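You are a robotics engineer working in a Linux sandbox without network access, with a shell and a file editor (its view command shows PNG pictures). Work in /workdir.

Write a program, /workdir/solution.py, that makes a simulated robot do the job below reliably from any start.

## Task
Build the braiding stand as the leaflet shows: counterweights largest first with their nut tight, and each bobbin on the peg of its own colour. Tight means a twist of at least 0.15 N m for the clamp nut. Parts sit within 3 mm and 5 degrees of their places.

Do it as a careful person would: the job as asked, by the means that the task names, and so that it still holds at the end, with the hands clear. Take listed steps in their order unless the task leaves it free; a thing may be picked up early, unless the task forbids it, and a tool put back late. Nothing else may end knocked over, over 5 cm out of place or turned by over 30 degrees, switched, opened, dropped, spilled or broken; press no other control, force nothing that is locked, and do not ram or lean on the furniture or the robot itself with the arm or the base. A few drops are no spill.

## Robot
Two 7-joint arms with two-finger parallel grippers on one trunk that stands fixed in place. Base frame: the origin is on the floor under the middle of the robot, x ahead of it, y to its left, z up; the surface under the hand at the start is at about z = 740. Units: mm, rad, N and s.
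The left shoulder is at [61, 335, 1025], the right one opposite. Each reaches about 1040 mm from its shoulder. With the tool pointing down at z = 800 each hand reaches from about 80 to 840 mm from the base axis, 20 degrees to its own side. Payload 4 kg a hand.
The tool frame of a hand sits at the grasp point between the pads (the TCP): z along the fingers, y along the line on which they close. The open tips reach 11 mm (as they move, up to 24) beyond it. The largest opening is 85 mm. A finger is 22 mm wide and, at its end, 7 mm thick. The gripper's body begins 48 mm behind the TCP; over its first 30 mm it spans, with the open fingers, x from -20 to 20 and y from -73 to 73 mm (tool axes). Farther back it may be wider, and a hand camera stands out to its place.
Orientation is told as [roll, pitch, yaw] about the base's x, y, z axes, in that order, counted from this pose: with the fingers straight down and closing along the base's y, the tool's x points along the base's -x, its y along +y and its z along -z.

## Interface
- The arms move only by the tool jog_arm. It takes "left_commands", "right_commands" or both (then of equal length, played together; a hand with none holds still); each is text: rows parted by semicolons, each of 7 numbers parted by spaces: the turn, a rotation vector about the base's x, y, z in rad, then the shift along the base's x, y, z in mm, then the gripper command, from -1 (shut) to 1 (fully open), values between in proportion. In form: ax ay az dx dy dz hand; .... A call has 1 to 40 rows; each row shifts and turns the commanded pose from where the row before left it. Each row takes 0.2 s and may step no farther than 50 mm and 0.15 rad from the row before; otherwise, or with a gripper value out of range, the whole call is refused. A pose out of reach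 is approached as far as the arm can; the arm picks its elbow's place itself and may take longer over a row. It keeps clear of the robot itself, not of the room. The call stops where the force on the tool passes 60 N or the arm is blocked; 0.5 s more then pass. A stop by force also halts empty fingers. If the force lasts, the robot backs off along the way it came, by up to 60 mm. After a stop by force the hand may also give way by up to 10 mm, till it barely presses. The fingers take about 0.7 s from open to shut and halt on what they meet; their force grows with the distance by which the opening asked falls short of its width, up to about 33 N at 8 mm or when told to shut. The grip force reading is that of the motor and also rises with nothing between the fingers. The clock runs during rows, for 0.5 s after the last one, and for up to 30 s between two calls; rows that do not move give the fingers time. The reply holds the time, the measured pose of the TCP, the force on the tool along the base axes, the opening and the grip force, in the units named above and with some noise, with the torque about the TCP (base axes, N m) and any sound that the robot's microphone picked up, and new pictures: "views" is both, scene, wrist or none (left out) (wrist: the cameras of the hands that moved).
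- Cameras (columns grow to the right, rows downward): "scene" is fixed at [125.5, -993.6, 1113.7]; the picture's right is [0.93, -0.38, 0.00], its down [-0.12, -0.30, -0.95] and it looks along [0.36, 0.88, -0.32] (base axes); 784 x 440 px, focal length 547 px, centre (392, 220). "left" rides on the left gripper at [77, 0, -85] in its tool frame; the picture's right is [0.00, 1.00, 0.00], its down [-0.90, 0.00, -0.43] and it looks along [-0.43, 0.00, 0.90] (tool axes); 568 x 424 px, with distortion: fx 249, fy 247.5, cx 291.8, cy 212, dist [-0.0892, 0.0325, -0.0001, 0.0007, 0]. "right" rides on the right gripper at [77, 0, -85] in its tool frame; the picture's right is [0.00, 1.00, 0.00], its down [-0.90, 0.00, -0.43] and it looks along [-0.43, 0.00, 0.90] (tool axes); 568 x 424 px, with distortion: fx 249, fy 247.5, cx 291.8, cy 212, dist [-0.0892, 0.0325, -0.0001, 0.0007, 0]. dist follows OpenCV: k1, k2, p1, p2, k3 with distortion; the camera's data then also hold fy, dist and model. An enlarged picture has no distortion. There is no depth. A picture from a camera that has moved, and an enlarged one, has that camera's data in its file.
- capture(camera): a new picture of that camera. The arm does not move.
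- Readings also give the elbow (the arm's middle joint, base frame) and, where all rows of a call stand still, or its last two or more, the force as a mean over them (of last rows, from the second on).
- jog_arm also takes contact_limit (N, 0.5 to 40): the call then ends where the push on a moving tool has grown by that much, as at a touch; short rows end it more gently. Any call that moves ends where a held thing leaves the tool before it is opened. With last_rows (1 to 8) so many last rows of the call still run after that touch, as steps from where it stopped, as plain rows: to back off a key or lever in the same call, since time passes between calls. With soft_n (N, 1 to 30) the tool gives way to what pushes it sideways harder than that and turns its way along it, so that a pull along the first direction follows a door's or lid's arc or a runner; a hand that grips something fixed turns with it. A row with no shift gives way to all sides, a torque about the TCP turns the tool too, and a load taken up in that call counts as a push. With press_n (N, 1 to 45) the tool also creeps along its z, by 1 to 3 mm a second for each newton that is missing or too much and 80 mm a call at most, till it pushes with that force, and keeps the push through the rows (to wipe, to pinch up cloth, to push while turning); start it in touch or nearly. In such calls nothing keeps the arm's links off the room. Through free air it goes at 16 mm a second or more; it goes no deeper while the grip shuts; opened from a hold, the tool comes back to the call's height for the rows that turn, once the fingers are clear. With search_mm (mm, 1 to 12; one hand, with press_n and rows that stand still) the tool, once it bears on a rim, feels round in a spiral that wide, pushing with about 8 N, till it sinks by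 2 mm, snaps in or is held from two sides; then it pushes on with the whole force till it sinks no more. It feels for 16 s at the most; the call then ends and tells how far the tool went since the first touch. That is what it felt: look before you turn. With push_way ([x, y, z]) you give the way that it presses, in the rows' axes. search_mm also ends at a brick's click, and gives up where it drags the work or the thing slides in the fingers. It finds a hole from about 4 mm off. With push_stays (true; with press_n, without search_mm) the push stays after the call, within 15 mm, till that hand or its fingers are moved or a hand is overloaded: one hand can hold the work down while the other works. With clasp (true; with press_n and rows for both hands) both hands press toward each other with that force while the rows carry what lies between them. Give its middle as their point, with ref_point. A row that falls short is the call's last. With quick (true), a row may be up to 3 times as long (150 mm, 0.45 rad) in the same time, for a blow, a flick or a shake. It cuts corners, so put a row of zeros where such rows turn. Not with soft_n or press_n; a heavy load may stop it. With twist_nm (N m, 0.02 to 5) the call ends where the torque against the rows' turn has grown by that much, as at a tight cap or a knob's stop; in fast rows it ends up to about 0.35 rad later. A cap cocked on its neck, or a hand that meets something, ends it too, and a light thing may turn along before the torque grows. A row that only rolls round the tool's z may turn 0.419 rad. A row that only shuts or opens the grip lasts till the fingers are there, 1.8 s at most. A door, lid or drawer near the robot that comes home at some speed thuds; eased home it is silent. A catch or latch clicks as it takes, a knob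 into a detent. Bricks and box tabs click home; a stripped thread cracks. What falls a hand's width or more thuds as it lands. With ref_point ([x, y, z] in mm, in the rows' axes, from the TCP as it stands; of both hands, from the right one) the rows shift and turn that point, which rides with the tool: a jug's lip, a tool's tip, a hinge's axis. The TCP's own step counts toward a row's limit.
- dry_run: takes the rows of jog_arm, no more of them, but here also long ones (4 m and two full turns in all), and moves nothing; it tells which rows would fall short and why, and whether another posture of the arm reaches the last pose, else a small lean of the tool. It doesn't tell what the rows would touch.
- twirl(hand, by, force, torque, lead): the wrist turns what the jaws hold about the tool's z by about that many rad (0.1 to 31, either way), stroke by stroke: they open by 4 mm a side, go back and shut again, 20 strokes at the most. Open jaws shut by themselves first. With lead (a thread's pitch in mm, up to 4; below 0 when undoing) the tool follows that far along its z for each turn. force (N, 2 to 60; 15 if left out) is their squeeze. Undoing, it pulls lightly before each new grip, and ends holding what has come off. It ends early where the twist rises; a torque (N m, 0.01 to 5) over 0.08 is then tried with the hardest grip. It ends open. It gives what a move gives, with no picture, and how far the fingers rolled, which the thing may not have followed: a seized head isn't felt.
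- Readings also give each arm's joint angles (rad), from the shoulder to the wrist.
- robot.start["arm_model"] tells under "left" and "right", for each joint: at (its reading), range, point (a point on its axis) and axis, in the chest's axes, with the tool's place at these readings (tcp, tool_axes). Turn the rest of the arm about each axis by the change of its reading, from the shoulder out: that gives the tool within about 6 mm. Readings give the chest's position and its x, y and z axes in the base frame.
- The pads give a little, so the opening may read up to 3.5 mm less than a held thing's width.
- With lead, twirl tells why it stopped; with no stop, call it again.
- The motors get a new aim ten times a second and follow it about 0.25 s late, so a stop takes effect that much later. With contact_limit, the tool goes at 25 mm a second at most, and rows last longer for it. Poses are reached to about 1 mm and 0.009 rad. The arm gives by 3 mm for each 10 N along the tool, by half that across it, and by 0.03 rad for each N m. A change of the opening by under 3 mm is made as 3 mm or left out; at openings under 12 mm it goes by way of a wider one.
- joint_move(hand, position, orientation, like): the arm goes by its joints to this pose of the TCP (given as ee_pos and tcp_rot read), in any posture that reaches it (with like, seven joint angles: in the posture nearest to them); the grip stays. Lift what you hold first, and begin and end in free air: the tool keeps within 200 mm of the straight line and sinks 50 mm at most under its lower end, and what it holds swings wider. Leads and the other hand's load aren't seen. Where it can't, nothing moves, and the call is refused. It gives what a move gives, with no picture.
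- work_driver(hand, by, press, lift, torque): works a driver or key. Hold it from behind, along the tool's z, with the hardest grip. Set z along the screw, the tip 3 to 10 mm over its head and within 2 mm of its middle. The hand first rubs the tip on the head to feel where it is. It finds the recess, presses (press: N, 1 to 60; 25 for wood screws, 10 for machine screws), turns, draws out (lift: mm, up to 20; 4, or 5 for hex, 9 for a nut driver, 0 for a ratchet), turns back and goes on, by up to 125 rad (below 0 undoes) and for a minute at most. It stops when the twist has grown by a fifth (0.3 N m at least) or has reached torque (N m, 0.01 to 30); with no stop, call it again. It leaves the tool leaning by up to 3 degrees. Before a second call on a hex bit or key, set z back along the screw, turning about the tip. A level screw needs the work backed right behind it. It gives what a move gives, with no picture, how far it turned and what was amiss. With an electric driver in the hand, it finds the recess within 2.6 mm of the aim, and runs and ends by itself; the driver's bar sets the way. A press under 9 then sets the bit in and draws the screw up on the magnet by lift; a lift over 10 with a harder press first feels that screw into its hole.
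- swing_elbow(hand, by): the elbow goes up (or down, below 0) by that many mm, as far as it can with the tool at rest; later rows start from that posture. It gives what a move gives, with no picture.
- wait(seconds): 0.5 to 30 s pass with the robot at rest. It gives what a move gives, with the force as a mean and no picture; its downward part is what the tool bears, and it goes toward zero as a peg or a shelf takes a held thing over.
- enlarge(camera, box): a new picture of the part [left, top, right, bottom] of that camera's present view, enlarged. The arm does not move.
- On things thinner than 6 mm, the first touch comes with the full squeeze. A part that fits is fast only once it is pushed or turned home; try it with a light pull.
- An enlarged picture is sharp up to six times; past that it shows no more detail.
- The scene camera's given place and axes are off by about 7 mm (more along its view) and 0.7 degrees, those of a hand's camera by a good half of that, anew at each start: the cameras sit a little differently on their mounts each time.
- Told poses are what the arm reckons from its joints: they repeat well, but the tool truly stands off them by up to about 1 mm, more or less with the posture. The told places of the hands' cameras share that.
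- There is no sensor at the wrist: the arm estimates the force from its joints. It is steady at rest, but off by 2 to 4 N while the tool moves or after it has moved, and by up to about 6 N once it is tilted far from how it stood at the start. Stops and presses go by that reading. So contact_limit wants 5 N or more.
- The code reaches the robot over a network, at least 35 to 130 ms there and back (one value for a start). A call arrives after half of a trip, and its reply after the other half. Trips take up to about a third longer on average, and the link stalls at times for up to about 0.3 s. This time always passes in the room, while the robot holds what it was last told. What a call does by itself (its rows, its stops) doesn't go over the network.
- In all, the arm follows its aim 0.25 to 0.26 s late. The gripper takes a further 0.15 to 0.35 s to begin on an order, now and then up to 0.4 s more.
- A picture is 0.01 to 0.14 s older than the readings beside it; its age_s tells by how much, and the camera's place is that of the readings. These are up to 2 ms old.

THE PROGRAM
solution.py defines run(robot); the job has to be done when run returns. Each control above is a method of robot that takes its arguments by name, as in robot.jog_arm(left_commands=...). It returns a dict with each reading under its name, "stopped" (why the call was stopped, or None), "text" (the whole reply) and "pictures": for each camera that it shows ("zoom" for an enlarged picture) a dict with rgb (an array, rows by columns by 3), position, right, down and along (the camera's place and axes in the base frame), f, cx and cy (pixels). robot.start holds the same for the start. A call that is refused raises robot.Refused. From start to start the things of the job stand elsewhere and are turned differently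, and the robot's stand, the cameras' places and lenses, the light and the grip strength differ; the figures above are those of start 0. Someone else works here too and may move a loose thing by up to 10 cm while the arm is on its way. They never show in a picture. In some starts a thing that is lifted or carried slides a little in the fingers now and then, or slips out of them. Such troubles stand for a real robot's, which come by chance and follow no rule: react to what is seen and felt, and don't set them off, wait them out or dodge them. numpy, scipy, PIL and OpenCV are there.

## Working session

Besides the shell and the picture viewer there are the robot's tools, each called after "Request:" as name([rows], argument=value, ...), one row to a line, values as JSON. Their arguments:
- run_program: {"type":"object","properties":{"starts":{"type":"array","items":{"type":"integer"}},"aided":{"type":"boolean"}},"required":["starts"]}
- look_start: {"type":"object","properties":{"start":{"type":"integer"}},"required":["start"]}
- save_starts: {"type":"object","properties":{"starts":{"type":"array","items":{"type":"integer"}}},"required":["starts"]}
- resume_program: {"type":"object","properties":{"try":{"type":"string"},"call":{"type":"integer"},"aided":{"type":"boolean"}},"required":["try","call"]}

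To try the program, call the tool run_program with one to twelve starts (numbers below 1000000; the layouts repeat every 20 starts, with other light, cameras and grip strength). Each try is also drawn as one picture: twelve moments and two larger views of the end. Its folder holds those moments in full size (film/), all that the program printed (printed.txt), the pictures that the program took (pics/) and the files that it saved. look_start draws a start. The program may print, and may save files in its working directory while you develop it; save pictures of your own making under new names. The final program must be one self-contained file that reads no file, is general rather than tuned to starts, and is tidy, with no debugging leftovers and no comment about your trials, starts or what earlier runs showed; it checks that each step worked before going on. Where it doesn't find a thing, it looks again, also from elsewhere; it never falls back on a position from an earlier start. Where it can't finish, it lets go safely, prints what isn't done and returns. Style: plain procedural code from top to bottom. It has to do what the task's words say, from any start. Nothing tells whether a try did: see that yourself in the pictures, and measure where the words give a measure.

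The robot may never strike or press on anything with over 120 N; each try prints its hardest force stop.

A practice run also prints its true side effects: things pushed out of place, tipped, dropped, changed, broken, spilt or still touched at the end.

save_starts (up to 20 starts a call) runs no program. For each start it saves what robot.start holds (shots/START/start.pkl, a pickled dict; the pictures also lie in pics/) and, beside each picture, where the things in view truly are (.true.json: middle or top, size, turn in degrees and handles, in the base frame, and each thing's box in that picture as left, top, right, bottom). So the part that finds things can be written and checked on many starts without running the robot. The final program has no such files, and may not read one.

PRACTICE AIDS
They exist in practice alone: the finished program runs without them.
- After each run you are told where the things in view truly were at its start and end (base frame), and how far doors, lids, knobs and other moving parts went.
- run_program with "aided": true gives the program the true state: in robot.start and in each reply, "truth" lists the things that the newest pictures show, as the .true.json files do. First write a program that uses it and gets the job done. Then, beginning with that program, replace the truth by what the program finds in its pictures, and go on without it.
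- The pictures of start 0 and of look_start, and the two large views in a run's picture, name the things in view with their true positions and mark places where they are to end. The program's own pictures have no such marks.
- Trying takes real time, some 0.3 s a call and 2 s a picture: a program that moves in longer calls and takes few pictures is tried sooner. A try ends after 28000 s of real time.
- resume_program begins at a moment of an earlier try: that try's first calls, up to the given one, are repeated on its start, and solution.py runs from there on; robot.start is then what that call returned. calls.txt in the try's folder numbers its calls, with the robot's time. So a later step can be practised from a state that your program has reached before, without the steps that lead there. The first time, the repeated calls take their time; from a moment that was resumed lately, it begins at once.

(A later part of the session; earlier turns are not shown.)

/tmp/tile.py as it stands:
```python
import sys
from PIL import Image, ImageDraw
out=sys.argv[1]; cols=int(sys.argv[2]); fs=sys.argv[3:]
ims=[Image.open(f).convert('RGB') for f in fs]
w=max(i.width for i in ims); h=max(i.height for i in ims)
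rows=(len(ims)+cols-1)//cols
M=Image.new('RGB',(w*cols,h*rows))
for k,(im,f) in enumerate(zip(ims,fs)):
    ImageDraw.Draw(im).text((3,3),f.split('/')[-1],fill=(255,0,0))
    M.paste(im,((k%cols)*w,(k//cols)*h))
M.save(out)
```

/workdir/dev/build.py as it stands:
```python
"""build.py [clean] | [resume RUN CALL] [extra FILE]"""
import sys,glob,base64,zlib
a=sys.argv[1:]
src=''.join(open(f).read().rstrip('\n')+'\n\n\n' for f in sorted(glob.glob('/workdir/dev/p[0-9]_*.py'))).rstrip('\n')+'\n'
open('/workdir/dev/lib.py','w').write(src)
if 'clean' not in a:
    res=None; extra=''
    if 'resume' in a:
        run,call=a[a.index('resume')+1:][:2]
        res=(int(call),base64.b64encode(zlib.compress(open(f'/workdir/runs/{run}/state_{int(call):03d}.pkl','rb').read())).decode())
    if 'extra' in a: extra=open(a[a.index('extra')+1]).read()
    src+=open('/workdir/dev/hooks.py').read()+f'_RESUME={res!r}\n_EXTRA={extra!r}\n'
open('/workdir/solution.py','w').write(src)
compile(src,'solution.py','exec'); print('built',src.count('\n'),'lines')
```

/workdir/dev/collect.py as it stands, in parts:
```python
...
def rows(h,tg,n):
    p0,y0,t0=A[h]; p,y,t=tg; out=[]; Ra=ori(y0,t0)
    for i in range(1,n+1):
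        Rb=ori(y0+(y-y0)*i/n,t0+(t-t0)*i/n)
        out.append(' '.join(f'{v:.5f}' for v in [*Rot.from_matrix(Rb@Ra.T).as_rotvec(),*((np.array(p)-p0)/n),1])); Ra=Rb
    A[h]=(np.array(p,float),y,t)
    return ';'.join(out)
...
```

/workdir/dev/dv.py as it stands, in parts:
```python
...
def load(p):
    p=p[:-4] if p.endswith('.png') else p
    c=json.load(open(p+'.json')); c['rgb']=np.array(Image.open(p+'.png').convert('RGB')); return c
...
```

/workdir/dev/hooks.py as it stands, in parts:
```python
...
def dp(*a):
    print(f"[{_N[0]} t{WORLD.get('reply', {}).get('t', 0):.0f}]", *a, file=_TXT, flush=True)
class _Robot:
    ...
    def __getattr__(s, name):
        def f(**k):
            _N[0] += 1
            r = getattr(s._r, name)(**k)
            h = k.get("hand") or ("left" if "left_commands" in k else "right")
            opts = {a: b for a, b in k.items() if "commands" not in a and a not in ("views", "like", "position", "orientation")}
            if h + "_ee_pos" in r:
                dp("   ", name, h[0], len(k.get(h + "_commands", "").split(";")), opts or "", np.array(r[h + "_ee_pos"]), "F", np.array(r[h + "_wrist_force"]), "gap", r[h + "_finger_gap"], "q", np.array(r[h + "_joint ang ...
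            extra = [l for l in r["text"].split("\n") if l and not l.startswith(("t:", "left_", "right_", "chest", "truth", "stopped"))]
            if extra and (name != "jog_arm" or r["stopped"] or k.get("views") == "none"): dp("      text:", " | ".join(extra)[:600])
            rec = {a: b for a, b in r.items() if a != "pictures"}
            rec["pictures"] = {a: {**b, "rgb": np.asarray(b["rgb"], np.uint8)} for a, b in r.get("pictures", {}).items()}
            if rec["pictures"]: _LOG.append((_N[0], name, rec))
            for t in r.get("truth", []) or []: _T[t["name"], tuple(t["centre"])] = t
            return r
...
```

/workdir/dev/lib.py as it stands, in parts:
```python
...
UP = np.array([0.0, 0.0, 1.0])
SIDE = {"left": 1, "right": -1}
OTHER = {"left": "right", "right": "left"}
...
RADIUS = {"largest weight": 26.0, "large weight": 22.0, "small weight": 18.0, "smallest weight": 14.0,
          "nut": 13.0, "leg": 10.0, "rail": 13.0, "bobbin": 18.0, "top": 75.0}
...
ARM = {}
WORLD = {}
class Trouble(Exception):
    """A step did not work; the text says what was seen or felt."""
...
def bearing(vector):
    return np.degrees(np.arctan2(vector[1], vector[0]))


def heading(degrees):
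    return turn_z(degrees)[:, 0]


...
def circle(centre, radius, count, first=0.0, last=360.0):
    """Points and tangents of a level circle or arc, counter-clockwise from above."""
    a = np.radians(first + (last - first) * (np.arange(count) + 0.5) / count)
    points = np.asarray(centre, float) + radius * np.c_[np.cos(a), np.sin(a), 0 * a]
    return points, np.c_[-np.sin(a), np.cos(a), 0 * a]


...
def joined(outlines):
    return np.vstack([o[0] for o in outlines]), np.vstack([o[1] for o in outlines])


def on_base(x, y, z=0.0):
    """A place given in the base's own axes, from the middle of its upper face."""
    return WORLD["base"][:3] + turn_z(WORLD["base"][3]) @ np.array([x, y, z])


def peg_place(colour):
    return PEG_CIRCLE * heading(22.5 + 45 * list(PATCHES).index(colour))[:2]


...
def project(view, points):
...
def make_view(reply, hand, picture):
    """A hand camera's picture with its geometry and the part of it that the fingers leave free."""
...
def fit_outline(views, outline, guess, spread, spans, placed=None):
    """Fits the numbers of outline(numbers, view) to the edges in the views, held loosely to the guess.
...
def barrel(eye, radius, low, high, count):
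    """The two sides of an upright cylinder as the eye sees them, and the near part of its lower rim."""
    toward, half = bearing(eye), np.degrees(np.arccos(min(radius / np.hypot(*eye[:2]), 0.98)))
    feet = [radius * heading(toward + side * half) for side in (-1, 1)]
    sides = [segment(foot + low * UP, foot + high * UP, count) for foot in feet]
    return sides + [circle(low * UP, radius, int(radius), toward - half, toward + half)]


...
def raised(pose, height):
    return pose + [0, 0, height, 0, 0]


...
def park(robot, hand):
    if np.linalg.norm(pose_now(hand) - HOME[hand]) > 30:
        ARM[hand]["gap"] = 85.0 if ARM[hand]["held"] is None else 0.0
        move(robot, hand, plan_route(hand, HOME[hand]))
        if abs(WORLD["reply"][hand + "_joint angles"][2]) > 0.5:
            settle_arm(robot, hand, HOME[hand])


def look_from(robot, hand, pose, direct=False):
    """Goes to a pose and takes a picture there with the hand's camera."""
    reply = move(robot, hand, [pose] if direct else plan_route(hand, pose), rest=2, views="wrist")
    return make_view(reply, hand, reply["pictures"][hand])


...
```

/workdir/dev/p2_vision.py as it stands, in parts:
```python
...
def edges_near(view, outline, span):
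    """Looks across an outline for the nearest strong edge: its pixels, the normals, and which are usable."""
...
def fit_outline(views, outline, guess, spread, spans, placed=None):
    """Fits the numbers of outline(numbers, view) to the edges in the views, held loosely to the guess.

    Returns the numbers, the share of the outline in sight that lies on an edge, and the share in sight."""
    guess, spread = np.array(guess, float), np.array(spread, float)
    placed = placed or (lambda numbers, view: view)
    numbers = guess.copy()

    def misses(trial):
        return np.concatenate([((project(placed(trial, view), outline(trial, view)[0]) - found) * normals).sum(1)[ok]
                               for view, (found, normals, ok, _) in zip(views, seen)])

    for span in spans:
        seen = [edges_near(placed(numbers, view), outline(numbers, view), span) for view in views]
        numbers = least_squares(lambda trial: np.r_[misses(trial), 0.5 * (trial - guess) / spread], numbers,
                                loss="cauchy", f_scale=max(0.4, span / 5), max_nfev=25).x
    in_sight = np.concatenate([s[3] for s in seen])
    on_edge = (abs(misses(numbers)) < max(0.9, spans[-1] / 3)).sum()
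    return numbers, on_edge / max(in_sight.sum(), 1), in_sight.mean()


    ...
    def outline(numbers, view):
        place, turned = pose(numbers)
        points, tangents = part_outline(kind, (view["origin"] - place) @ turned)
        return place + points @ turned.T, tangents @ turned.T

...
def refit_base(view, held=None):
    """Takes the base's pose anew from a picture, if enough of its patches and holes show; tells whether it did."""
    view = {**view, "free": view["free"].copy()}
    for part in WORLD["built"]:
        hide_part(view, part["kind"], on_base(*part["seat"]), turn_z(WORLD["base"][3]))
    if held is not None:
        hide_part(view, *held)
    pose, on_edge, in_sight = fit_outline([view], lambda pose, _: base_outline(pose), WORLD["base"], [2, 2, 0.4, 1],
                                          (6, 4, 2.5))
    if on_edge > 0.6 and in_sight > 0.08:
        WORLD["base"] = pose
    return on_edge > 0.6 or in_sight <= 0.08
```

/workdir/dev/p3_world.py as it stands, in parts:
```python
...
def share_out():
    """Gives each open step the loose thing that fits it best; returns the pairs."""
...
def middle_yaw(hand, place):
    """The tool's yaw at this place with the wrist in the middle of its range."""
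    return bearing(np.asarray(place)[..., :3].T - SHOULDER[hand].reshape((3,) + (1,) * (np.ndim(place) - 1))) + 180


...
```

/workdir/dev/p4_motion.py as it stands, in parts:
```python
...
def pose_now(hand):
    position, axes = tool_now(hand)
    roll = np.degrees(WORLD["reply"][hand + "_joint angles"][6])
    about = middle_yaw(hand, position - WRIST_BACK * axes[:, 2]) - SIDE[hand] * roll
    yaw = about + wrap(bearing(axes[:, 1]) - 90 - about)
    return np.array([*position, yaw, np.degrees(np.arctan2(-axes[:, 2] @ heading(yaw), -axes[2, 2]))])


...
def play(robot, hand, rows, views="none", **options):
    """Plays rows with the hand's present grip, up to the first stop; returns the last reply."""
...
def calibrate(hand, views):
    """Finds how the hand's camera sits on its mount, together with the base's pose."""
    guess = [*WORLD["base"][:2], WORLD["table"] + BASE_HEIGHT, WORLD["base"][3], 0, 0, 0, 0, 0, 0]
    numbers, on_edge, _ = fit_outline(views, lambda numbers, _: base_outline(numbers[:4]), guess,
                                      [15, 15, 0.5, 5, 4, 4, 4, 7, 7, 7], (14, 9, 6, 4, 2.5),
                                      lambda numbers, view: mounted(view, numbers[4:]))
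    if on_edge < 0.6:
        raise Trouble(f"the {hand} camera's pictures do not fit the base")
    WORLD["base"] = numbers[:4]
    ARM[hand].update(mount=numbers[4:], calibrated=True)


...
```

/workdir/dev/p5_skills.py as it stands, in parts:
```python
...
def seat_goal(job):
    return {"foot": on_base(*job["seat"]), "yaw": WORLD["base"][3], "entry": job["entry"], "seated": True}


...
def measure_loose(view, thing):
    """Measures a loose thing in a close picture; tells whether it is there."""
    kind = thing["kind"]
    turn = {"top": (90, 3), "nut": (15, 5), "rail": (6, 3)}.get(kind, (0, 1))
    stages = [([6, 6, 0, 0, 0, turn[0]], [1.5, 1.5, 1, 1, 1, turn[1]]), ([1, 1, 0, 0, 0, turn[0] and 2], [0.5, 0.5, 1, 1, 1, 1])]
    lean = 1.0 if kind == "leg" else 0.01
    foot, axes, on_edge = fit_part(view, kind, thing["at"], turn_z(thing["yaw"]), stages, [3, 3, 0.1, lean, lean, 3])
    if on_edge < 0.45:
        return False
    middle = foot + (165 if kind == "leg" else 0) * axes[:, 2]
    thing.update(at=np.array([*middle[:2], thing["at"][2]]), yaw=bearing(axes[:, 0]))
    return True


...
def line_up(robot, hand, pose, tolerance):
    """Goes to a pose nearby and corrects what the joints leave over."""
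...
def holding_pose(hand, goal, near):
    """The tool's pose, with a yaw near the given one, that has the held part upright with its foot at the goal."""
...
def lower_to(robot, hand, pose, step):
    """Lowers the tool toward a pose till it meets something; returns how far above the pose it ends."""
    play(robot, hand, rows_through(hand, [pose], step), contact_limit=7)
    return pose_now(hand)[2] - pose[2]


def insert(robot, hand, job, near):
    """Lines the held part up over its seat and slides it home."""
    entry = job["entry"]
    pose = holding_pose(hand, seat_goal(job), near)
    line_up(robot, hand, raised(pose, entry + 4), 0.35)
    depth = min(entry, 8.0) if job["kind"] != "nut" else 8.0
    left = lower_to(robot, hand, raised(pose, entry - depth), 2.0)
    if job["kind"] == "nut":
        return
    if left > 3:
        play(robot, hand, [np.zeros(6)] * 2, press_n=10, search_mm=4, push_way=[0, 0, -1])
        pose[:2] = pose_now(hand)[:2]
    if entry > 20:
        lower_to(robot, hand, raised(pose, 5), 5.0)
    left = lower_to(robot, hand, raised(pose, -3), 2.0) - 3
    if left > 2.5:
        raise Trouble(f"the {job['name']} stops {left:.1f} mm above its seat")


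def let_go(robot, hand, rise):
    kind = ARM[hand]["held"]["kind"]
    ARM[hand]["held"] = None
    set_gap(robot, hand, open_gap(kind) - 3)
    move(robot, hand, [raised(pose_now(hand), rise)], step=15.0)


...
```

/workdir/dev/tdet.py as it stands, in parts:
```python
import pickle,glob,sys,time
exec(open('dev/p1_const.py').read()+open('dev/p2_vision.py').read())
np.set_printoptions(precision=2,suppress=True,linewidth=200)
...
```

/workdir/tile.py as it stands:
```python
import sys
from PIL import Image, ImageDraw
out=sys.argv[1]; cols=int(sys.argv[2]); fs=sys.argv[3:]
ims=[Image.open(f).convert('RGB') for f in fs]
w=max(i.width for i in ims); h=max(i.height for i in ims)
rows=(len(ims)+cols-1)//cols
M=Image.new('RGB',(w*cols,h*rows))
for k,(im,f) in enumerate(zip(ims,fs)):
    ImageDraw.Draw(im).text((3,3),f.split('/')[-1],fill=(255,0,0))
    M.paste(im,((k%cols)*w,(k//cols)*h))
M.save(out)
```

```bash
cd /workdir && python3 - <<'EOF'
s=open('dev/p2_vision.py').read()
old=s[s.index('    for span in spans:\n        seen = '):s.index('    in_sight = np.concatenate([s[3]')]
new='''    def costs(trial):
        scaled = misses(trial) / max(0.4, span / 5)
        return np.r_[np.sign(scaled) * np.sqrt(np.log1p(scaled ** 2)), 3 * (trial - guess) / spread]

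    for span in spans:
        seen = [edges_near(placed(numbers, view), outline(numbers, view), span) for view in views]
        numbers = least_squares(costs, numbers, x_scale=np.minimum(spread, 1), max_nfev=25).x
'''
s=s.replace(old,new)
s=s.replace('WORLD["base"], [2, 2, 0.4, 1],','WORLD["base"], [4, 4, 0.3, 2],')
open('dev/p2_vision.py','w').write(s)
s=open('dev/p4_motion.py').read()
s=s.replace('[15, 15, 0.5, 5, 4, 4, 4, 7, 7, 7]','[30, 30, 0.02, 10, 8, 8, 8, 12, 12, 12]')
open('dev/p4_motion.py','w').write(s)
s=open('dev/p5_skills.py').read()
a=s.index('def insert'); b=s.index('def let_go')
s=s[:a]+'''def insert(robot, hand, job, near):
    """Lines the held part up over its seat and slides it home, feeling for the way where it catches."""
    pose = holding_pose(hand, seat_goal(job), near)
    line_up(robot, hand, raised(pose, job["entry"] + 4), 0.35)
    allowed = job["entry"] - 1.5 if job["kind"] == "nut" else 2.0
    for width in (2, 4, 6, None):
        left = lower_to(robot, hand, raised(pose, -4), 3.0) - 4
        if left < allowed:
            return
        if width is None:
            raise Trouble(f"the {job['name']} stops {left:.1f} mm above its seat")
        play(robot, hand, [np.zeros(6)] * 2, press_n=8, search_mm=width, push_way=[0, 0, -1])
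        pose[:2] = pose_now(hand)[:2]


'''+s[b:]
s=s.replace('[3, 3, 0.1, lean, lean, 3]','[3, 3, 0.03, lean, lean, 5]').replace('lean = 1.0 if kind == "leg" else 0.01','lean = 1.0 if kind == "leg" else 0.03')
open('dev/p5_skills.py','w').write(s)
s=open('dev/hooks.py').read()
s=s.replace('"truth", "stopped"))]','"truth", "stopped")) and "joints allow" not in l]')
s=s.replace('r["stopped"] or "")','(r["stopped"] or "").split("; the commanded")[0].replace("the force on the tool changed by as much as was asked", "TOUCH"))')
open('dev/hooks.py','w').write(s)
EOF
python3 dev/build.py
```

```text
built 1329 lines
```

Request:
run_program(starts=[0])

```text
start 0: the program ran to its end; ended at 361 s after 119 calls; force stops 0; side effects: ms leg is still touched; picture: runs/010_start0/film.png
truly, at the start (base frame, mm): round stand base middle [440.0, -85.0, 776.0], turned -90.0 degrees; largest counterweight middle [507.0, -518.0, 744.0], turned 157.0 degrees; large counterweight middle [424.0, -431.0, 744.0], turned 141.0 degrees; small counterweight middle [269.0, -208.0, 744.0], turned 11.0 degrees; smallest counterweight middle [413.0, -353.0, 744.0], turned 20.0 degrees; stand leg middle [569.0, -261.0, 835.0], turned -89.0 degrees; stand leg middle [570.0, -315.0, 835.0], turned -89.0 degrees; stand leg middle [571.0, -369.0, 835.0], turned -89.0 degrees; stand leg middle [571.0, -423.0, 835.0], turned -89.0 degrees; leg rail middle [442.0, -269.0, 747.0], turned -112.0 degrees; leg rail middle [408.0, -543.0, 747.0], turned 66.0 degrees; weighted bobbin middle [539.0, 84.0, 759.0], turned -15.0 degrees; weighted bobbin middle [354.0, 286.0, 759.0], turned -175.0 degrees; weighted bobbin middle [306.0, 458.0, 759.0], turned -111.0 degrees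; weighted bobbin middle [290.0, 191.0, 759.0], turned 125.0 degrees; weighted bobbin middle [458.0, 93.0, 759.0], turned 58.0 degrees
truly, at the end (base frame, mm): round stand base middle [440.0, -85.0, 776.0], turned -90.0 degrees; largest counterweight middle [440.0, -84.0, 768.0], turned 154.0 degrees; large counterweight middle [440.0, -85.0, 777.0], turned 133.0 degrees; small counterweight middle [440.0, -84.0, 786.0], turned 7.0 degrees; smallest counterweight middle [440.0, -84.0, 795.0], turned 20.0 degrees; stand leg middle [569.0, -261.0, 835.0], turned -89.0 degrees; stand leg middle [570.0, -315.0, 835.0], turned -89.0 degrees; stand leg middle [571.0, -369.0, 835.0], turned -89.0 degrees; stand leg middle [469.0, -42.0, 840.0], turned -85.0 degrees; leg rail middle [442.0, -269.0, 747.0], turned -112.0 degrees; leg rail middle [408.0, -543.0, 747.0], turned 66.0 degrees; weighted bobbin middle [539.0, 84.0, 759.0], turned -15.0 degrees; weighted bobbin middle [354.0, 286.0, 759.0], turned -175.0 degrees; weighted bobbin middle [306.0, 458.0, 759.0], turned -111.0 degrees; weighted bobbin middle [290.0, 191.0, 759.0], turned 125.0 degrees; weighted bobbin middle [458.0, 93.0, 759.0], turned 58.0 degrees
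solution.py:863: RuntimeWarning: invalid value encountered in scalar divide
  return np.array([*(pose[:2] + inward * min(1, pull / np.linalg.norm(inward))), level, *pose[3:]])
solution.py:863: RuntimeWarning: divide by zero encountered in scalar divide
  return np.array([*(pose[:2] + inward * min(1, pull / np.linalg.norm(inward))), level, *pose[3:]])
EXC Trouble('the leg 1 stops 4.6 mm above its seat')
left: ['leg 1', 'leg 2', 'leg 3'] calls 119 cpu 31
```

```bash
cd /workdir/runs/010_start0 && sed 's/ q \[[^]]*\]//' dev.txt | awk '/STEP nut/{f=1} f || /fit|base|calib|went|TOUCH|lowered/' | cut -c1-330 | grep -v "^ \|route"; python3 ../../tile.py /tmp/a.png 4 $(ls fit_*.jpg | tail -8)
```

```text
[16 t52] calibrate left [439.8 -84.4 764.    0. ] [-1.   1.8 -7.2  3.2 -1.5 -6.3]
[22 t72] calibrate right [439.1 -84.3 764.    0.1] [-0.5 -0.1 -0.1  0.1  0.5 -1.1]
[23 t91] fit largest weight foot [ 506.8 -516.6  740. ] d [-0.3 -1.6 -0. ] rot [-0.   0.   3.4] edge 0.94 cpu 0.1
[29 t101] fit largest weight foot [439.1 -84.3 824.8] d [ 0.7  0.1 -1.5] rot [ 0.  -1.   0.1] edge 0.96 cpu 0.1
[29 t101] base True [439.41, -84.15, 764.21, 0.07] d [0.3, 0.11, 0.21, -0.06]
[33 t105]     jog_arm r 19 {'contact_limit': 7} [439.3 -84.1 819.6] F [-0.7 -0.6 -0.4] gap 51.7 stopped in row 9 (right hand): TOUCH
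[33 t107] lowered, left 35.6
[34 t107]       text: the right tool went since the first touch: [-0.6, 0.7, -33.6]
[35 t121] lowered, left 2.0
[38 t127] fit large weight foot [ 423.9 -430.2  740. ] d [ 0.   0.2 -0. ] rot [ 0.   0.  -5.1] edge 0.94 cpu 0.1
[44 t138] fit large weight foot [437.8 -83.8 824.1] d [ 1.1  0.1 -1.7] rot [ 0. -1.  0.] edge 0.97 cpu 0.1
[44 t138] base True [439.1, -84.26, 764.19, 0.09] d [-0.31, -0.11, -0.02, 0.02]
[49 t142]     jog_arm r 16 {'contact_limit': 7} [440.2 -84.  834.2] F [-0.3 -0.7 -0.6] gap 43.7 stopped in row 5 (right hand): TOUCH
[49 t144] lowered, left 40.2
[50 t144]       text: the right tool went since the first touch: [-0.3, -0.2, -13.6]
[51 t148]     jog_arm r 9 {'contact_limit': 7} [439.9 -84.3 820.6] F [-1.6 -0.4 -0.2] gap 43.7 stopped in row 3 (right hand): TOUCH
[51 t149] lowered, left 26.6
[52 t149]       text: the right tool went since the first touch: [-1.2, -0.1, -24.5]
[53 t156] lowered, left 1.9
[56 t162] fit small weight foot [ 268.1 -208.1  740. ] d [ 1.8 -0.6 -0. ] rot [0.  0.  0.4] edge 0.97 cpu 0.1
[62 t172] fit small weight foot [438.2 -85.5 823.7] d [ 1.5  0.1 -1.3] rot [-0.   0.7  0. ] edge 0.90 cpu 0.1
[62 t172] base True [439.42, -84.49, 764.17, 0.11] d [0.32, -0.23, -0.02, 0.02]
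[67 t176]     jog_arm r 13 {'contact_limit': 7} [444.8 -81.8 836.3] F [ 0.2 -0.8 -0.7] gap 35.3 stopped in row 5 (right hand): TOUCH
[67 t177] lowered, left 31.2
[68 t177]       text: the right tool went since the first touch: [0.1, 0.2, -1.4]
[69 t198] lowered, left 2.1
[72 t205] fit smallest weight foot [ 412.2 -352.4  740. ] d [ 1.8 -0.3 -0. ] rot [0.  0.  0.2] edge 0.71 cpu 0.1
[79 t217] fit smallest weight foot [437.7 -86.3 822.1] d [ 3.   0.1 -3.6] rot [ 0.  -0.7  0.1] edge 0.92 cpu 0.1
[79 t217] base True [439.46, -84.31, 764.18, 0.15] d [0.05, 0.18, 0.01, 0.04]
[81 t218]     jog_arm r 10 {'contact_limit': 7} [443.5 -82.5 837.3] F [ 0.5 -1.3 -2.3] gap 28.1 stopped in row 6 (right hand): TOUCH
[81 t220] lowered, left 20.4
[82 t220]       text: the right tool went since the first touch: [-3.4, -0.4, -13.7]
[83 t225]     jog_arm r 3 {'contact_limit': 7} [440.5 -83.  823.5] F [ 0.1 -1.  -0.7] gap 28.1 stopped in row 3 (right hand): TOUCH
[83 t226] lowered, left 6.6
[84 t226]       text: the right tool went since the first touch: [0.1, -0.3, -6.7]
[85 t229] lowered, left -0.1
[87 t231] ==== STEP nut
[87 t231] plan nut left (0, 4.0, 0, 0, 0) [ 260. -128.  768.  200.    0.] [439.5 -84.3 828.2 200.2   0. ] cost 21  cpu 0.0
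[88 t231]     jog_arm r 10  [ 370.8 -439.3 1099.5] F [ 0.6 -0.1 -1.8] gap 85.1 
[89 t234]     joint_move r 1 {'hand': 'right'} [ 370.  -439.7 1099.6] F [ 1.   0.5 -0.9] gap 85.1 
[90 t236]     jog_arm l 16  [ 259.5 -128.4  832.7] F [-0.6 -0.7  0. ] gap 85.1 
[90 t240] fit nut foot [ 256.4 -125.8  740. ] d [ 2.6 -3.2 -0. ] rot [0.  0.  0.5] edge 0.85 cpu 0.1
[91 t240]     jog_arm l 3  [ 256.2 -125.1  788.5] F [ 0.5 -0.4  0.5] gap 40.3 
[92 t243]     jog_arm l 5 {'contact_limit': 10} [ 256.8 -125.6  767.7] F [-0.1  0.1  1.6] gap 40.3 
[93 t244]     jog_arm l 1  [ 256.7 -125.6  767.6] F [-0.1  0.5  1. ] gap 25.8 
[94 t245]     jog_arm l 3  [ 256.4 -126.7  788.4] F [-0.8  0.6 -0.5] gap 25.8 
[95 t246]     jog_arm l 1  [ 256.7 -124.9  833.9] F [-0.4 -1.6 -0.7] gap 25.8 
[96 t247]     jog_arm l 10  [439.4 -84.3 852. ] F [-1.3  0.5  1.5] gap 25.8 
[96 t250] fit nut foot [435.2 -85.9 820.4] d [ 4.2  0.  -4. ] rot [ 0.  -3.6  1.4] edge 0.85 cpu 0.1
[96 t250] base True [439.31, -84.54, 764.1, 0.08] d [-0.15, -0.23, -0.08, -0.07]
[97 t250]     jog_arm l 2  [441.5 -84.1 848.3] F [-1.3 -0.2  1.2] gap 25.8 
[98 t251]     jog_arm l 2  [441.6 -84.  846.8] F [-1.4 -0.4  1.5] gap 25.8 
[99 t252]     jog_arm l 7 {'contact_limit': 7} [442.3 -83.1 839.4] F [-1.4 -0.7  2.6] gap 25.8 stopped in row 6 (left hand): TOUCH
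[99 t254] lowered, left 11.5
[100 t254]     twirl l 1 {'hand': 'left', 'by': 31, 'force': 15, 'torque': 0.2, 'lead': 1.0} [443.2 -82.9 836.6] F [-0.4 -0.1  1.4] gap 0.0 the grip shut on nothing
[100 t254]       text: fingers rolled: 3.84 | strokes: 2
[101 t278]     jog_arm l 1  [443.2 -82.9 836.7] F [-0.4 -0.1  1.3] gap 36.9 
[102 t279]     jog_arm l 2  [443.2 -82.7 863. ] F [-1.1 -0.8 -0.8] gap 36.9 
[102 t280] ==== STEP leg 1
[102 t280] plan leg 1 right (0, 150.0, 0, 0, 0) [ 576.2 -419.   919.5  170.     0. ] [472.2 -42.5 926.6 170.1   0. ] cost 9  cpu 1.0
[103 t280]     jog_arm l 13  [ 369.4  439.9 1098.3] F [ 0.8 -2.   0.7] gap 85.1 
[104 t284]     joint_move l 1 {'hand': 'left'} [ 370.   439.5 1099.6] F [ 0.5 -1.6  0.2] gap 85.1 
[105 t287]     jog_arm r 7  [ 576.1 -419.4  984.5] F [-0.2 -1.1 -1. ] gap 85.1 
[105 t289] fit leg foot [ 571.1 -422.3  745. ] d [ 4.4  4.2 -0. ] rot [ 0.  -0.1  0. ] edge 0.91 cpu 0.1
[106 t289]     jog_arm r 3  [ 571.5 -421.6  958.2] F [ 0.2 -0.3 -0.9] gap 28.5 
[107 t292]     jog_arm r 8 {'contact_limit': 10} [ 571.1 -423.   919.6] F [ 0.6 -0.5 -0.2] gap 28.5 
[108 t294]     jog_arm r 1  [ 571.1 -422.9  919.5] F [ 0.3 -0.5 -0.3] gap 13.7 
[109 t296]     jog_arm r 3  [ 572.  -422.1  940.1] F [ 1.2 -0.9 -1.9] gap 13.7 
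[110 t297]     jog_arm r 1  [ 570.7 -422.2  983.9] F [ 1.4  0.  -2.1] gap 13.7 
[111 t298]     jog_arm r 17  [472.6 -42.5 953. ] F [ 0.  -0.4 -1.9] gap 13.7 
[111 t302] fit leg foot [475.6 -41.5 787.8] d [-1.6 -0.3  9.3] rot [-0.1  0.4  0.3] edge 0.81 cpu 0.2
[111 t302] base True [439.37, -83.87, 764.12, 0.14] d [0.06, 0.68, 0.02, 0.06]
[112 t302]     jog_arm r 2  [471.7 -41.9 932.9] F [ 0.6 -0.4 -1.3] gap 13.7 
[113 t304]     jog_arm r 7 {'contact_limit': 7} [472.  -41.9 924.4] F [ 0.4  0.9 -0.7] gap 13.7 stopped in row 6 (right hand): TOUCH
[113 t306] lowered, left 11.0
[114 t306]     jog_arm r 2 {'press_n': 8, 'search_mm': 2, 'push_way': [0, 0, -1]} [471.  -42.8 924.1] F [1.9 0.3 5.2] gap 13.7 
[114 t306]       text: the right tool went since the first touch: [-1.0, -1.1, -0.4]
[115 t323]     jog_arm r 4 {'contact_limit': 7} [470.8 -42.5 924.2] F [ 1.7  0.1 -1.8] gap 13.7 stopped in row 3 (right hand): TOUCH
[115 t324] lowered, left 10.8
[116 t324]     jog_arm r 2 {'press_n': 8, 'search_mm': 4, 'push_way': [0, 0, -1]} [470.9 -42.2 923.1] F [ 0.  -0.4  6.7] gap 13.7 
[116 t324]       text: the right tool went since the first touch: [0.2, 0.7, -1.0]
[117 t341]     jog_arm r 4 {'contact_limit': 7} [470.3 -41.2 923. ] F [ 0.4 -0.2 -0.6] gap 13.7 stopped in row 3 (right hand): TOUCH
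[117 t342] lowered, left 9.6
[118 t342]     jog_arm r 2 {'press_n': 8, 'search_mm': 6, 'push_way': [0, 0, -1]} [464.8 -41.3 922. ] F [ 0.7 -0.4  7.2] gap 14.1 
[118 t342]       text: the right tool went since the first touch: [-5.7, 0.7, -0.8]
[119 t359]     jog_arm r 3 {'contact_limit': 7} [464.3 -40.9 922. ] F [ 0.7 -0.3 -0.7] gap 14.1 stopped in row 3 (right hand): TOUCH
[119 t361] lowered, left 8.6
[119 t361] Traceback (most recent call last):
<run_path>.Trouble: the leg 1 stops 4.6 mm above its seat
```

View /tmp/a.png

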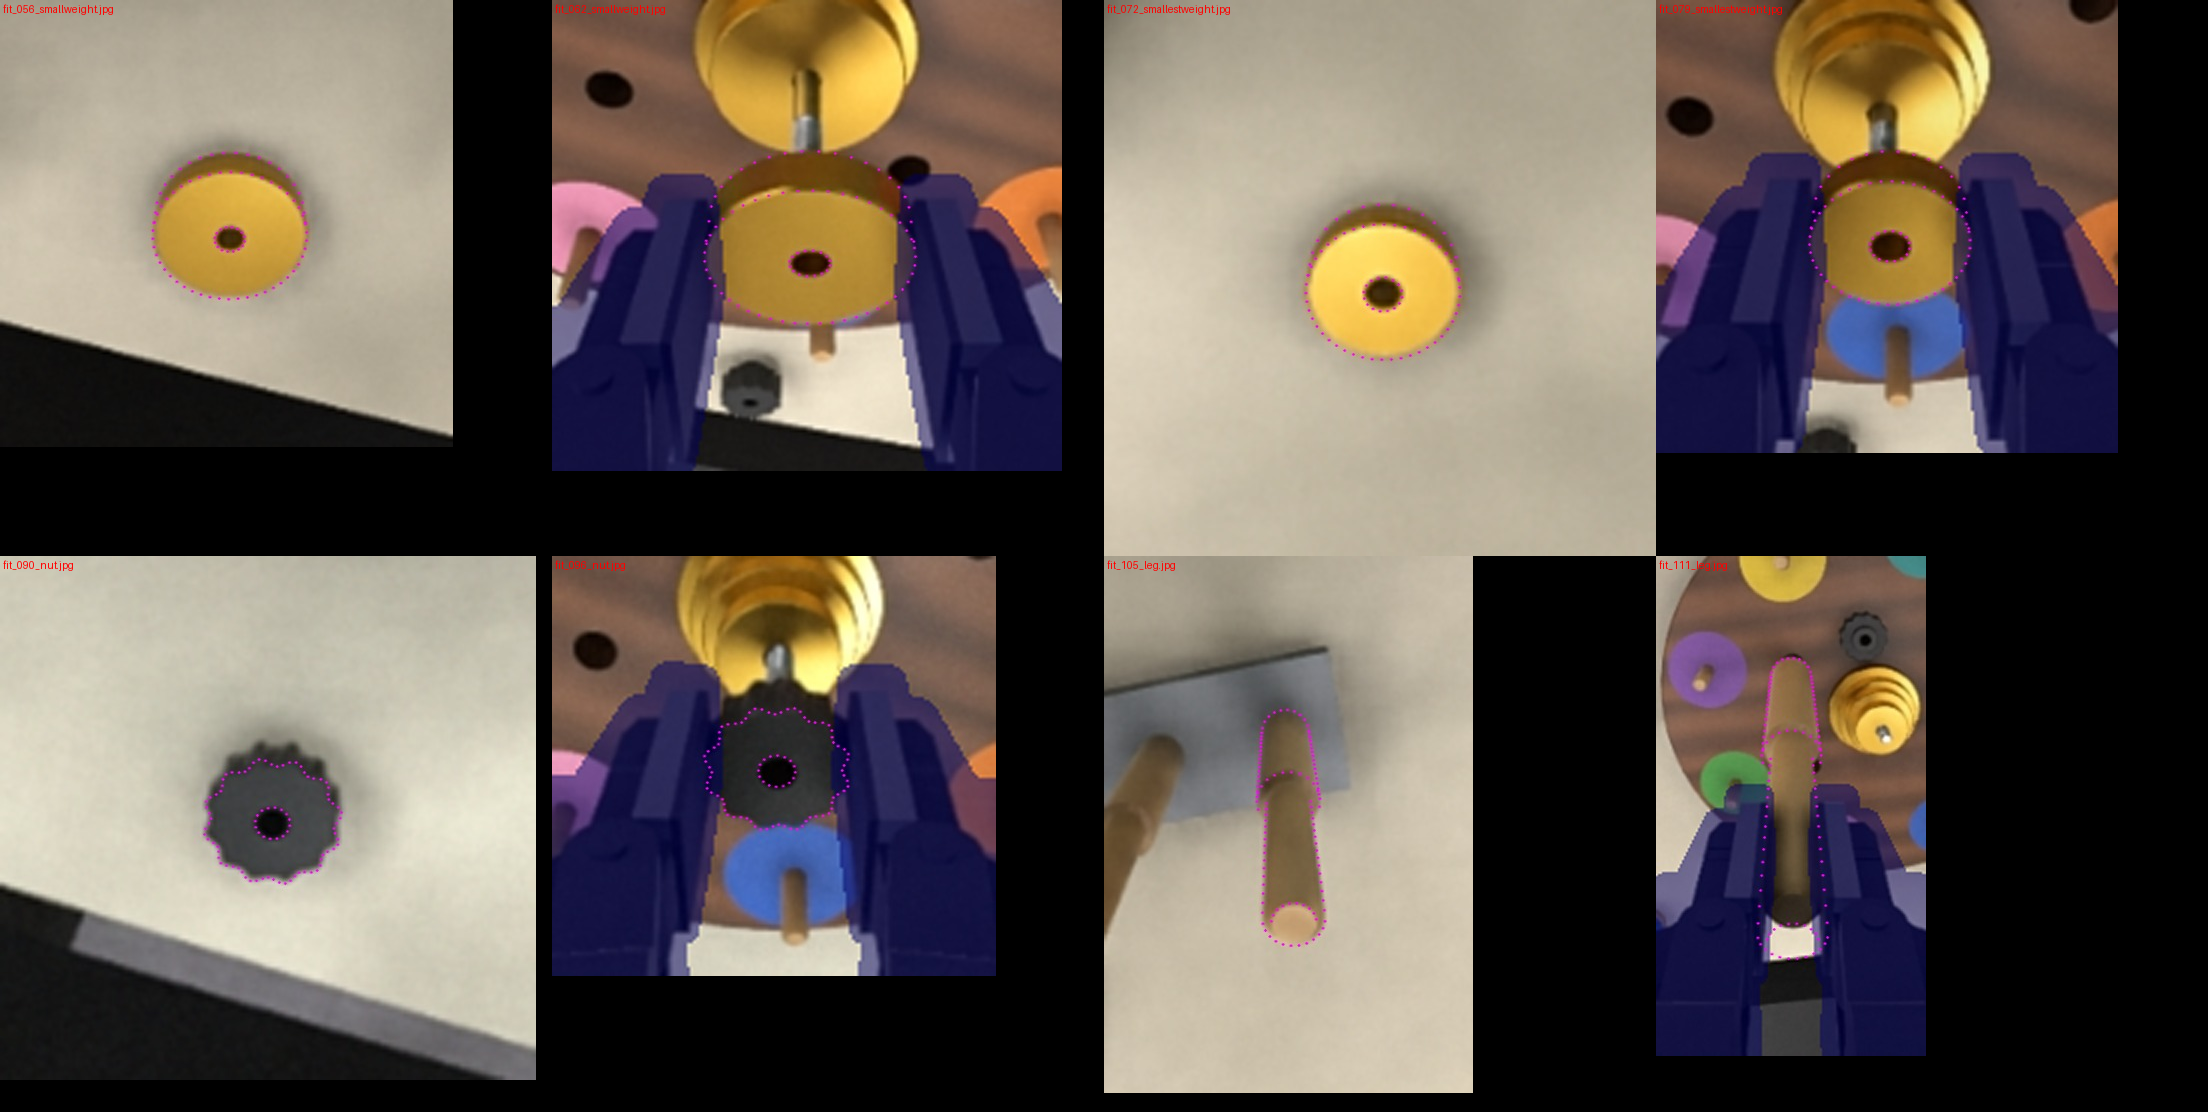

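```bash
cd /workdir && cat > dev/ol.py <<'EOF'
import pickle,glob,sys,time
exec(open('/workdir/dev/lib.py').read())
np.set_printoptions(precision=2,suppress=True,linewidth=200)
def load_run(run,state='end'):
    w,a=pickle.load(open(f'/workdir/runs/{run}/state_{state}.pkl','rb')); WORLD.clear(); WORLD.update(w); ARM.update(a)
    return {n:r for n,_,r in pickle.load(open(f'/workdir/runs/{run}/log.pkl','rb'))}
def view_of(r):
    h=[k for k in r['pictures'] if k in SIDE][0]; WORLD['reply']=r
    return make_view(r,h,r['pictures'][h])
def crop(view,pts=None,k=5,box=None,gain=1.0):
    im=np.asarray(view['reply']['pictures'][view['hand']]['rgb'],np.uint8)[...,::-1].copy()
    im=(255*(im/255.)**gain).astype(np.uint8)
    px=project(view,pts) if pts is not None else np.zeros((0,2))
    lo,hi=(np.array(box[:2]),np.array(box[2:])) if box else (np.maximum(px.min(0)-15,0).astype(int),(px.max(0)+15).astype(int))
    im=cv2.resize(im[lo[1]:hi[1],lo[0]:hi[0]],None,fx=k,fy=k,interpolation=cv2.INTER_CUBIC)
    for p in (px-lo+0.5)*k-0.5:
        if abs(p).max()<4000: cv2.circle(im,(int(p[0]*16),int(p[1]*16)),14,(255,0,255),-1,cv2.LINE_AA,4)
    return im
def save(ims,name='/tmp/a.png',cols=None):
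    cols=cols or len(ims); rows=[]
    for k in range(0,len(ims),cols):
        h=max(i.shape[0] for i in ims[k:k+cols]); rows.append(np.hstack([np.pad(i,((0,h-i.shape[0]),(0,4),(0,0))) for i in ims[k:k+cols]]))
    w=max(r.shape[1] for r in rows); cv2.imwrite(name,np.vstack([np.pad(r,((0,4),(0,w-r.shape[1]),(0,0))) for r in rows]))
EOF
cat > /tmp/d.py <<'EOF'
exec(open('/workdir/dev/ol.py').read())
L=load_run('010_start0')
ims=[]
# weights: table view + in-hand with known z
for kind,n1,n2,foot,tcpz in (("largest weight",23,29,[506.8,-516.6,740],None),("large weight",38,44,[423.9,-430.2,740],None),("small weight",56,62,[268.1,-208.1,740],None),("smallest weight",72,79,[412.2,-352.4,740],None)):
    r=RADIUS[kind]
    v=view_of(L[n1])
    def ol(n,view):
        f=np.array([n[0],n[1],740]); eye=view['origin']-f; aw=bearing(eye)+180
        p,t=joined([circle(9*UP,r+n[2],30,aw-90,aw+90),circle(9*UP,r+n[3],30,aw+90,aw+270),circle(9*UP,n[4],20)]+barrel(eye,r+n[5],0,9,2)[2:]); return p+f,t
    n,e,_=fit_outline([v],ol,[*foot[:2],0,0,3.5,0],[5,5,3,3,3,3],(3,2,2)); print(kind,n,e)
v=view_of(L[90]); ims.append(crop(v,None,6,[250,170,335,250],0.6))
v=view_of(L[96]); ims.append(crop(v,None,5,[240,190,345,300],0.6))
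v=view_of(L[111]); ims.append(crop(v,None,3,[240,80,370,380],0.7)); ims.append(crop(v,None,10,[315,85,365,135],0.6))
save(ims)
EOF
python3 /tmp/d.py
```

```text
Traceback (most recent call last):
  File "/tmp/d.py", line 11, in <module>
    n,e,_=fit_outline([v],ol,[*foot[:2],0,0,3.5,0],[5,5,3,3,3,3],(3,2,2)); print(kind,n,e)
          ~~~~~~~~~~~^^^^^^^^^^^^^^^^^^^^^^^^^^^^^^^^^^^^^^^^^^^^^^^^^^^^
  File "<string>", line 308, in fit_outline
  File "<string>", line 303, in costs
  File "<string>", line 299, in misses
ValueError: operands could not be broadcast together with shapes (105,2) (106,2) 
```

View /tmp/a.png

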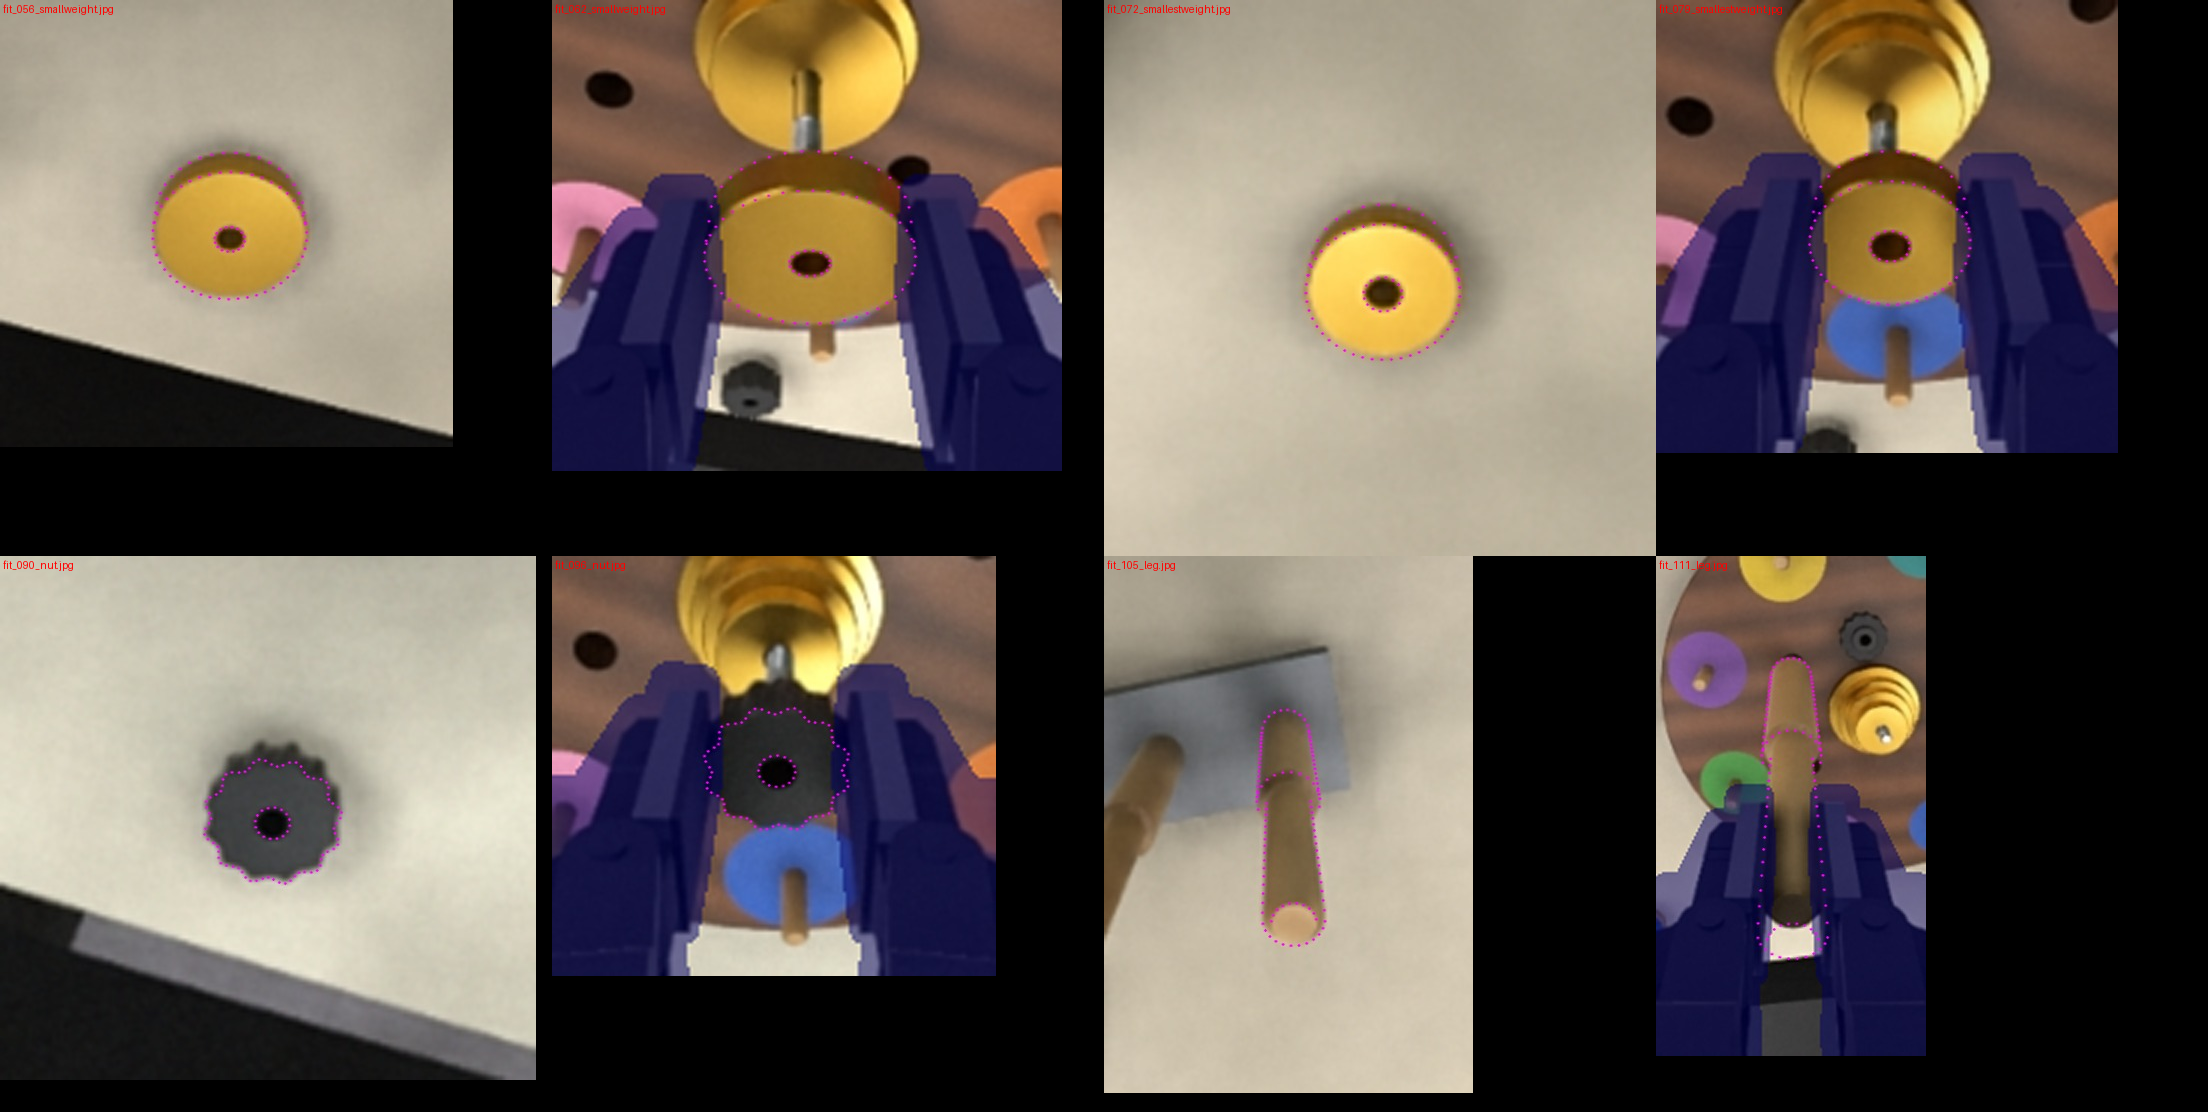

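```bash
cd /workdir && python3 - <<'EOF'
s=open('dev/p3_world.py').read()
s=s.replace('min(1, pull / np.linalg.norm(inward))','min(1, pull / (np.linalg.norm(inward) + 1e-6))')
open('dev/p3_world.py','w').write(s)
EOF
cat > /tmp/x.py <<'EOF'
def _run(robot):
    things={j["label"]:t for j,t in share_out()}
    legs=sorted([t for j,t in share_out() if j["label"]=="leg"],key=lambda t:t["at"][1])
    pk=on_base(*peg_place("blue"))
    todo=[("right","nut",things["nut"]["at"],40,0),("right","smallest",things["smallest weight"]["at"],40,0),("right","rail",things["rail"]["at"],50,0),("right","peg",pk,60,0),
          ("left","bobbin",things["teal"]["at"],62,0),("left","top",things["top"]["at"],100,0)]
    for h,name,at,z,t in todo:
        park(robot,OTHER[h])
        for rel,tilt in ((-90,-12),(0,10),(90,-12)):
            yaw=middle_yaw(h,at)+rel
            look_from(robot,h,np.array([at[0],at[1],at[2]+z,yaw,tilt])); dp("SHOT",name,at)
    h="right"; park(robot,"left"); at=legs[0]["at"]
    for d,z,yaw,tilt in ((0,235,170,0),(0,235,90,0),(150,130,90,-40),(170,60,90,-50)):
        p=at-d*heading(yaw)
        look_from(robot,h,np.array([p[0],p[1],at[2]+z,yaw,tilt])); dp("SHOT","leg",at)
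EOF
python3 dev/build.py resume 010_start0 22 extra /tmp/x.py
```

```text
built 1329 lines
```

Request:
resume_program(try="010_start0", call=22)

```text
start 0: the program ran to its end; ended at 76 s after 1 calls; force stops 0; side effects: none; picture: runs/011_start0/film.png
truly, at the start (base frame, mm): round stand base middle [440.0, -85.0, 776.0], turned -90.0 degrees; largest counterweight middle [507.0, -518.0, 744.0], turned 157.0 degrees; large counterweight middle [424.0, -431.0, 744.0], turned 141.0 degrees; small counterweight middle [269.0, -208.0, 744.0], turned 11.0 degrees; smallest counterweight middle [413.0, -353.0, 744.0], turned 20.0 degrees; stand leg middle [569.0, -261.0, 835.0], turned -89.0 degrees; stand leg middle [570.0, -315.0, 835.0], turned -89.0 degrees; stand leg middle [571.0, -369.0, 835.0], turned -89.0 degrees; stand leg middle [571.0, -423.0, 835.0], turned -89.0 degrees; leg rail middle [442.0, -269.0, 747.0], turned -112.0 degrees; leg rail middle [408.0, -543.0, 747.0], turned 66.0 degrees; weighted bobbin middle [539.0, 84.0, 759.0], turned -15.0 degrees; weighted bobbin middle [354.0, 286.0, 759.0], turned -175.0 degrees; weighted bobbin middle [306.0, 458.0, 759.0], turned -111.0 degrees; weighted bobbin middle [290.0, 191.0, 759.0], turned 125.0 degrees; weighted bobbin middle [458.0, 93.0, 759.0], turned 58.0 degrees
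truly, at the end (base frame, mm): round stand base middle [440.0, -85.0, 776.0], turned -90.0 degrees; largest counterweight middle [507.0, -518.0, 744.0], turned 157.0 degrees; large counterweight middle [424.0, -431.0, 744.0], turned 141.0 degrees; small counterweight middle [269.0, -208.0, 744.0], turned 11.0 degrees; smallest counterweight middle [413.0, -353.0, 744.0], turned 20.0 degrees; stand leg middle [569.0, -261.0, 835.0], turned -89.0 degrees; stand leg middle [570.0, -315.0, 835.0], turned -89.0 degrees; stand leg middle [571.0, -369.0, 835.0], turned -89.0 degrees; stand leg middle [571.0, -423.0, 835.0], turned -89.0 degrees; leg rail middle [442.0, -269.0, 747.0], turned -112.0 degrees; leg rail middle [408.0, -543.0, 747.0], turned 66.0 degrees; weighted bobbin middle [539.0, 84.0, 759.0], turned -15.0 degrees; weighted bobbin middle [354.0, 286.0, 759.0], turned -175.0 degrees; weighted bobbin middle [290.0, 191.0, 759.0], turned 125.0 degrees; weighted bobbin middle [458.0, 93.0, 759.0], turned 58.0 degrees; weighted bobbin middle [459.0, 340.0, 759.0], turned 44.0 degrees
EXC Trouble('the right arm has no way to [ 256. -128.  780.]')
left: ['largest weight', 'large weight', 'small weight'] calls 23 cpu 1
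```

```bash
cd /workdir && python3 - <<'EOF'
s=open('/tmp/x.py').read()
s=s.replace('("right","nut"','("left","nut"')
s=s.replace('''            look_from(robot,h,np.array([at[0],at[1],at[2]+z,yaw,tilt])); dp("SHOT",name,at)''','''            try: look_from(robot,h,np.array([at[0],at[1],at[2]+z,yaw,tilt])); dp("SHOT",name,at)
            except Trouble as e: dp("skip",e)''')
s=s.replace('''        look_from(robot,h,np.array([p[0],p[1],at[2]+z,yaw,tilt])); dp("SHOT","leg",at)''','''        try: look_from(robot,h,np.array([p[0],p[1],at[2]+z,yaw,tilt])); dp("SHOT","leg",at)
        except Trouble as e: dp("skip",e)''')
open('/tmp/x.py','w').write(s)
EOF
python3 dev/build.py resume 010_start0 22 extra /tmp/x.py
```

```text
built 1329 lines
```

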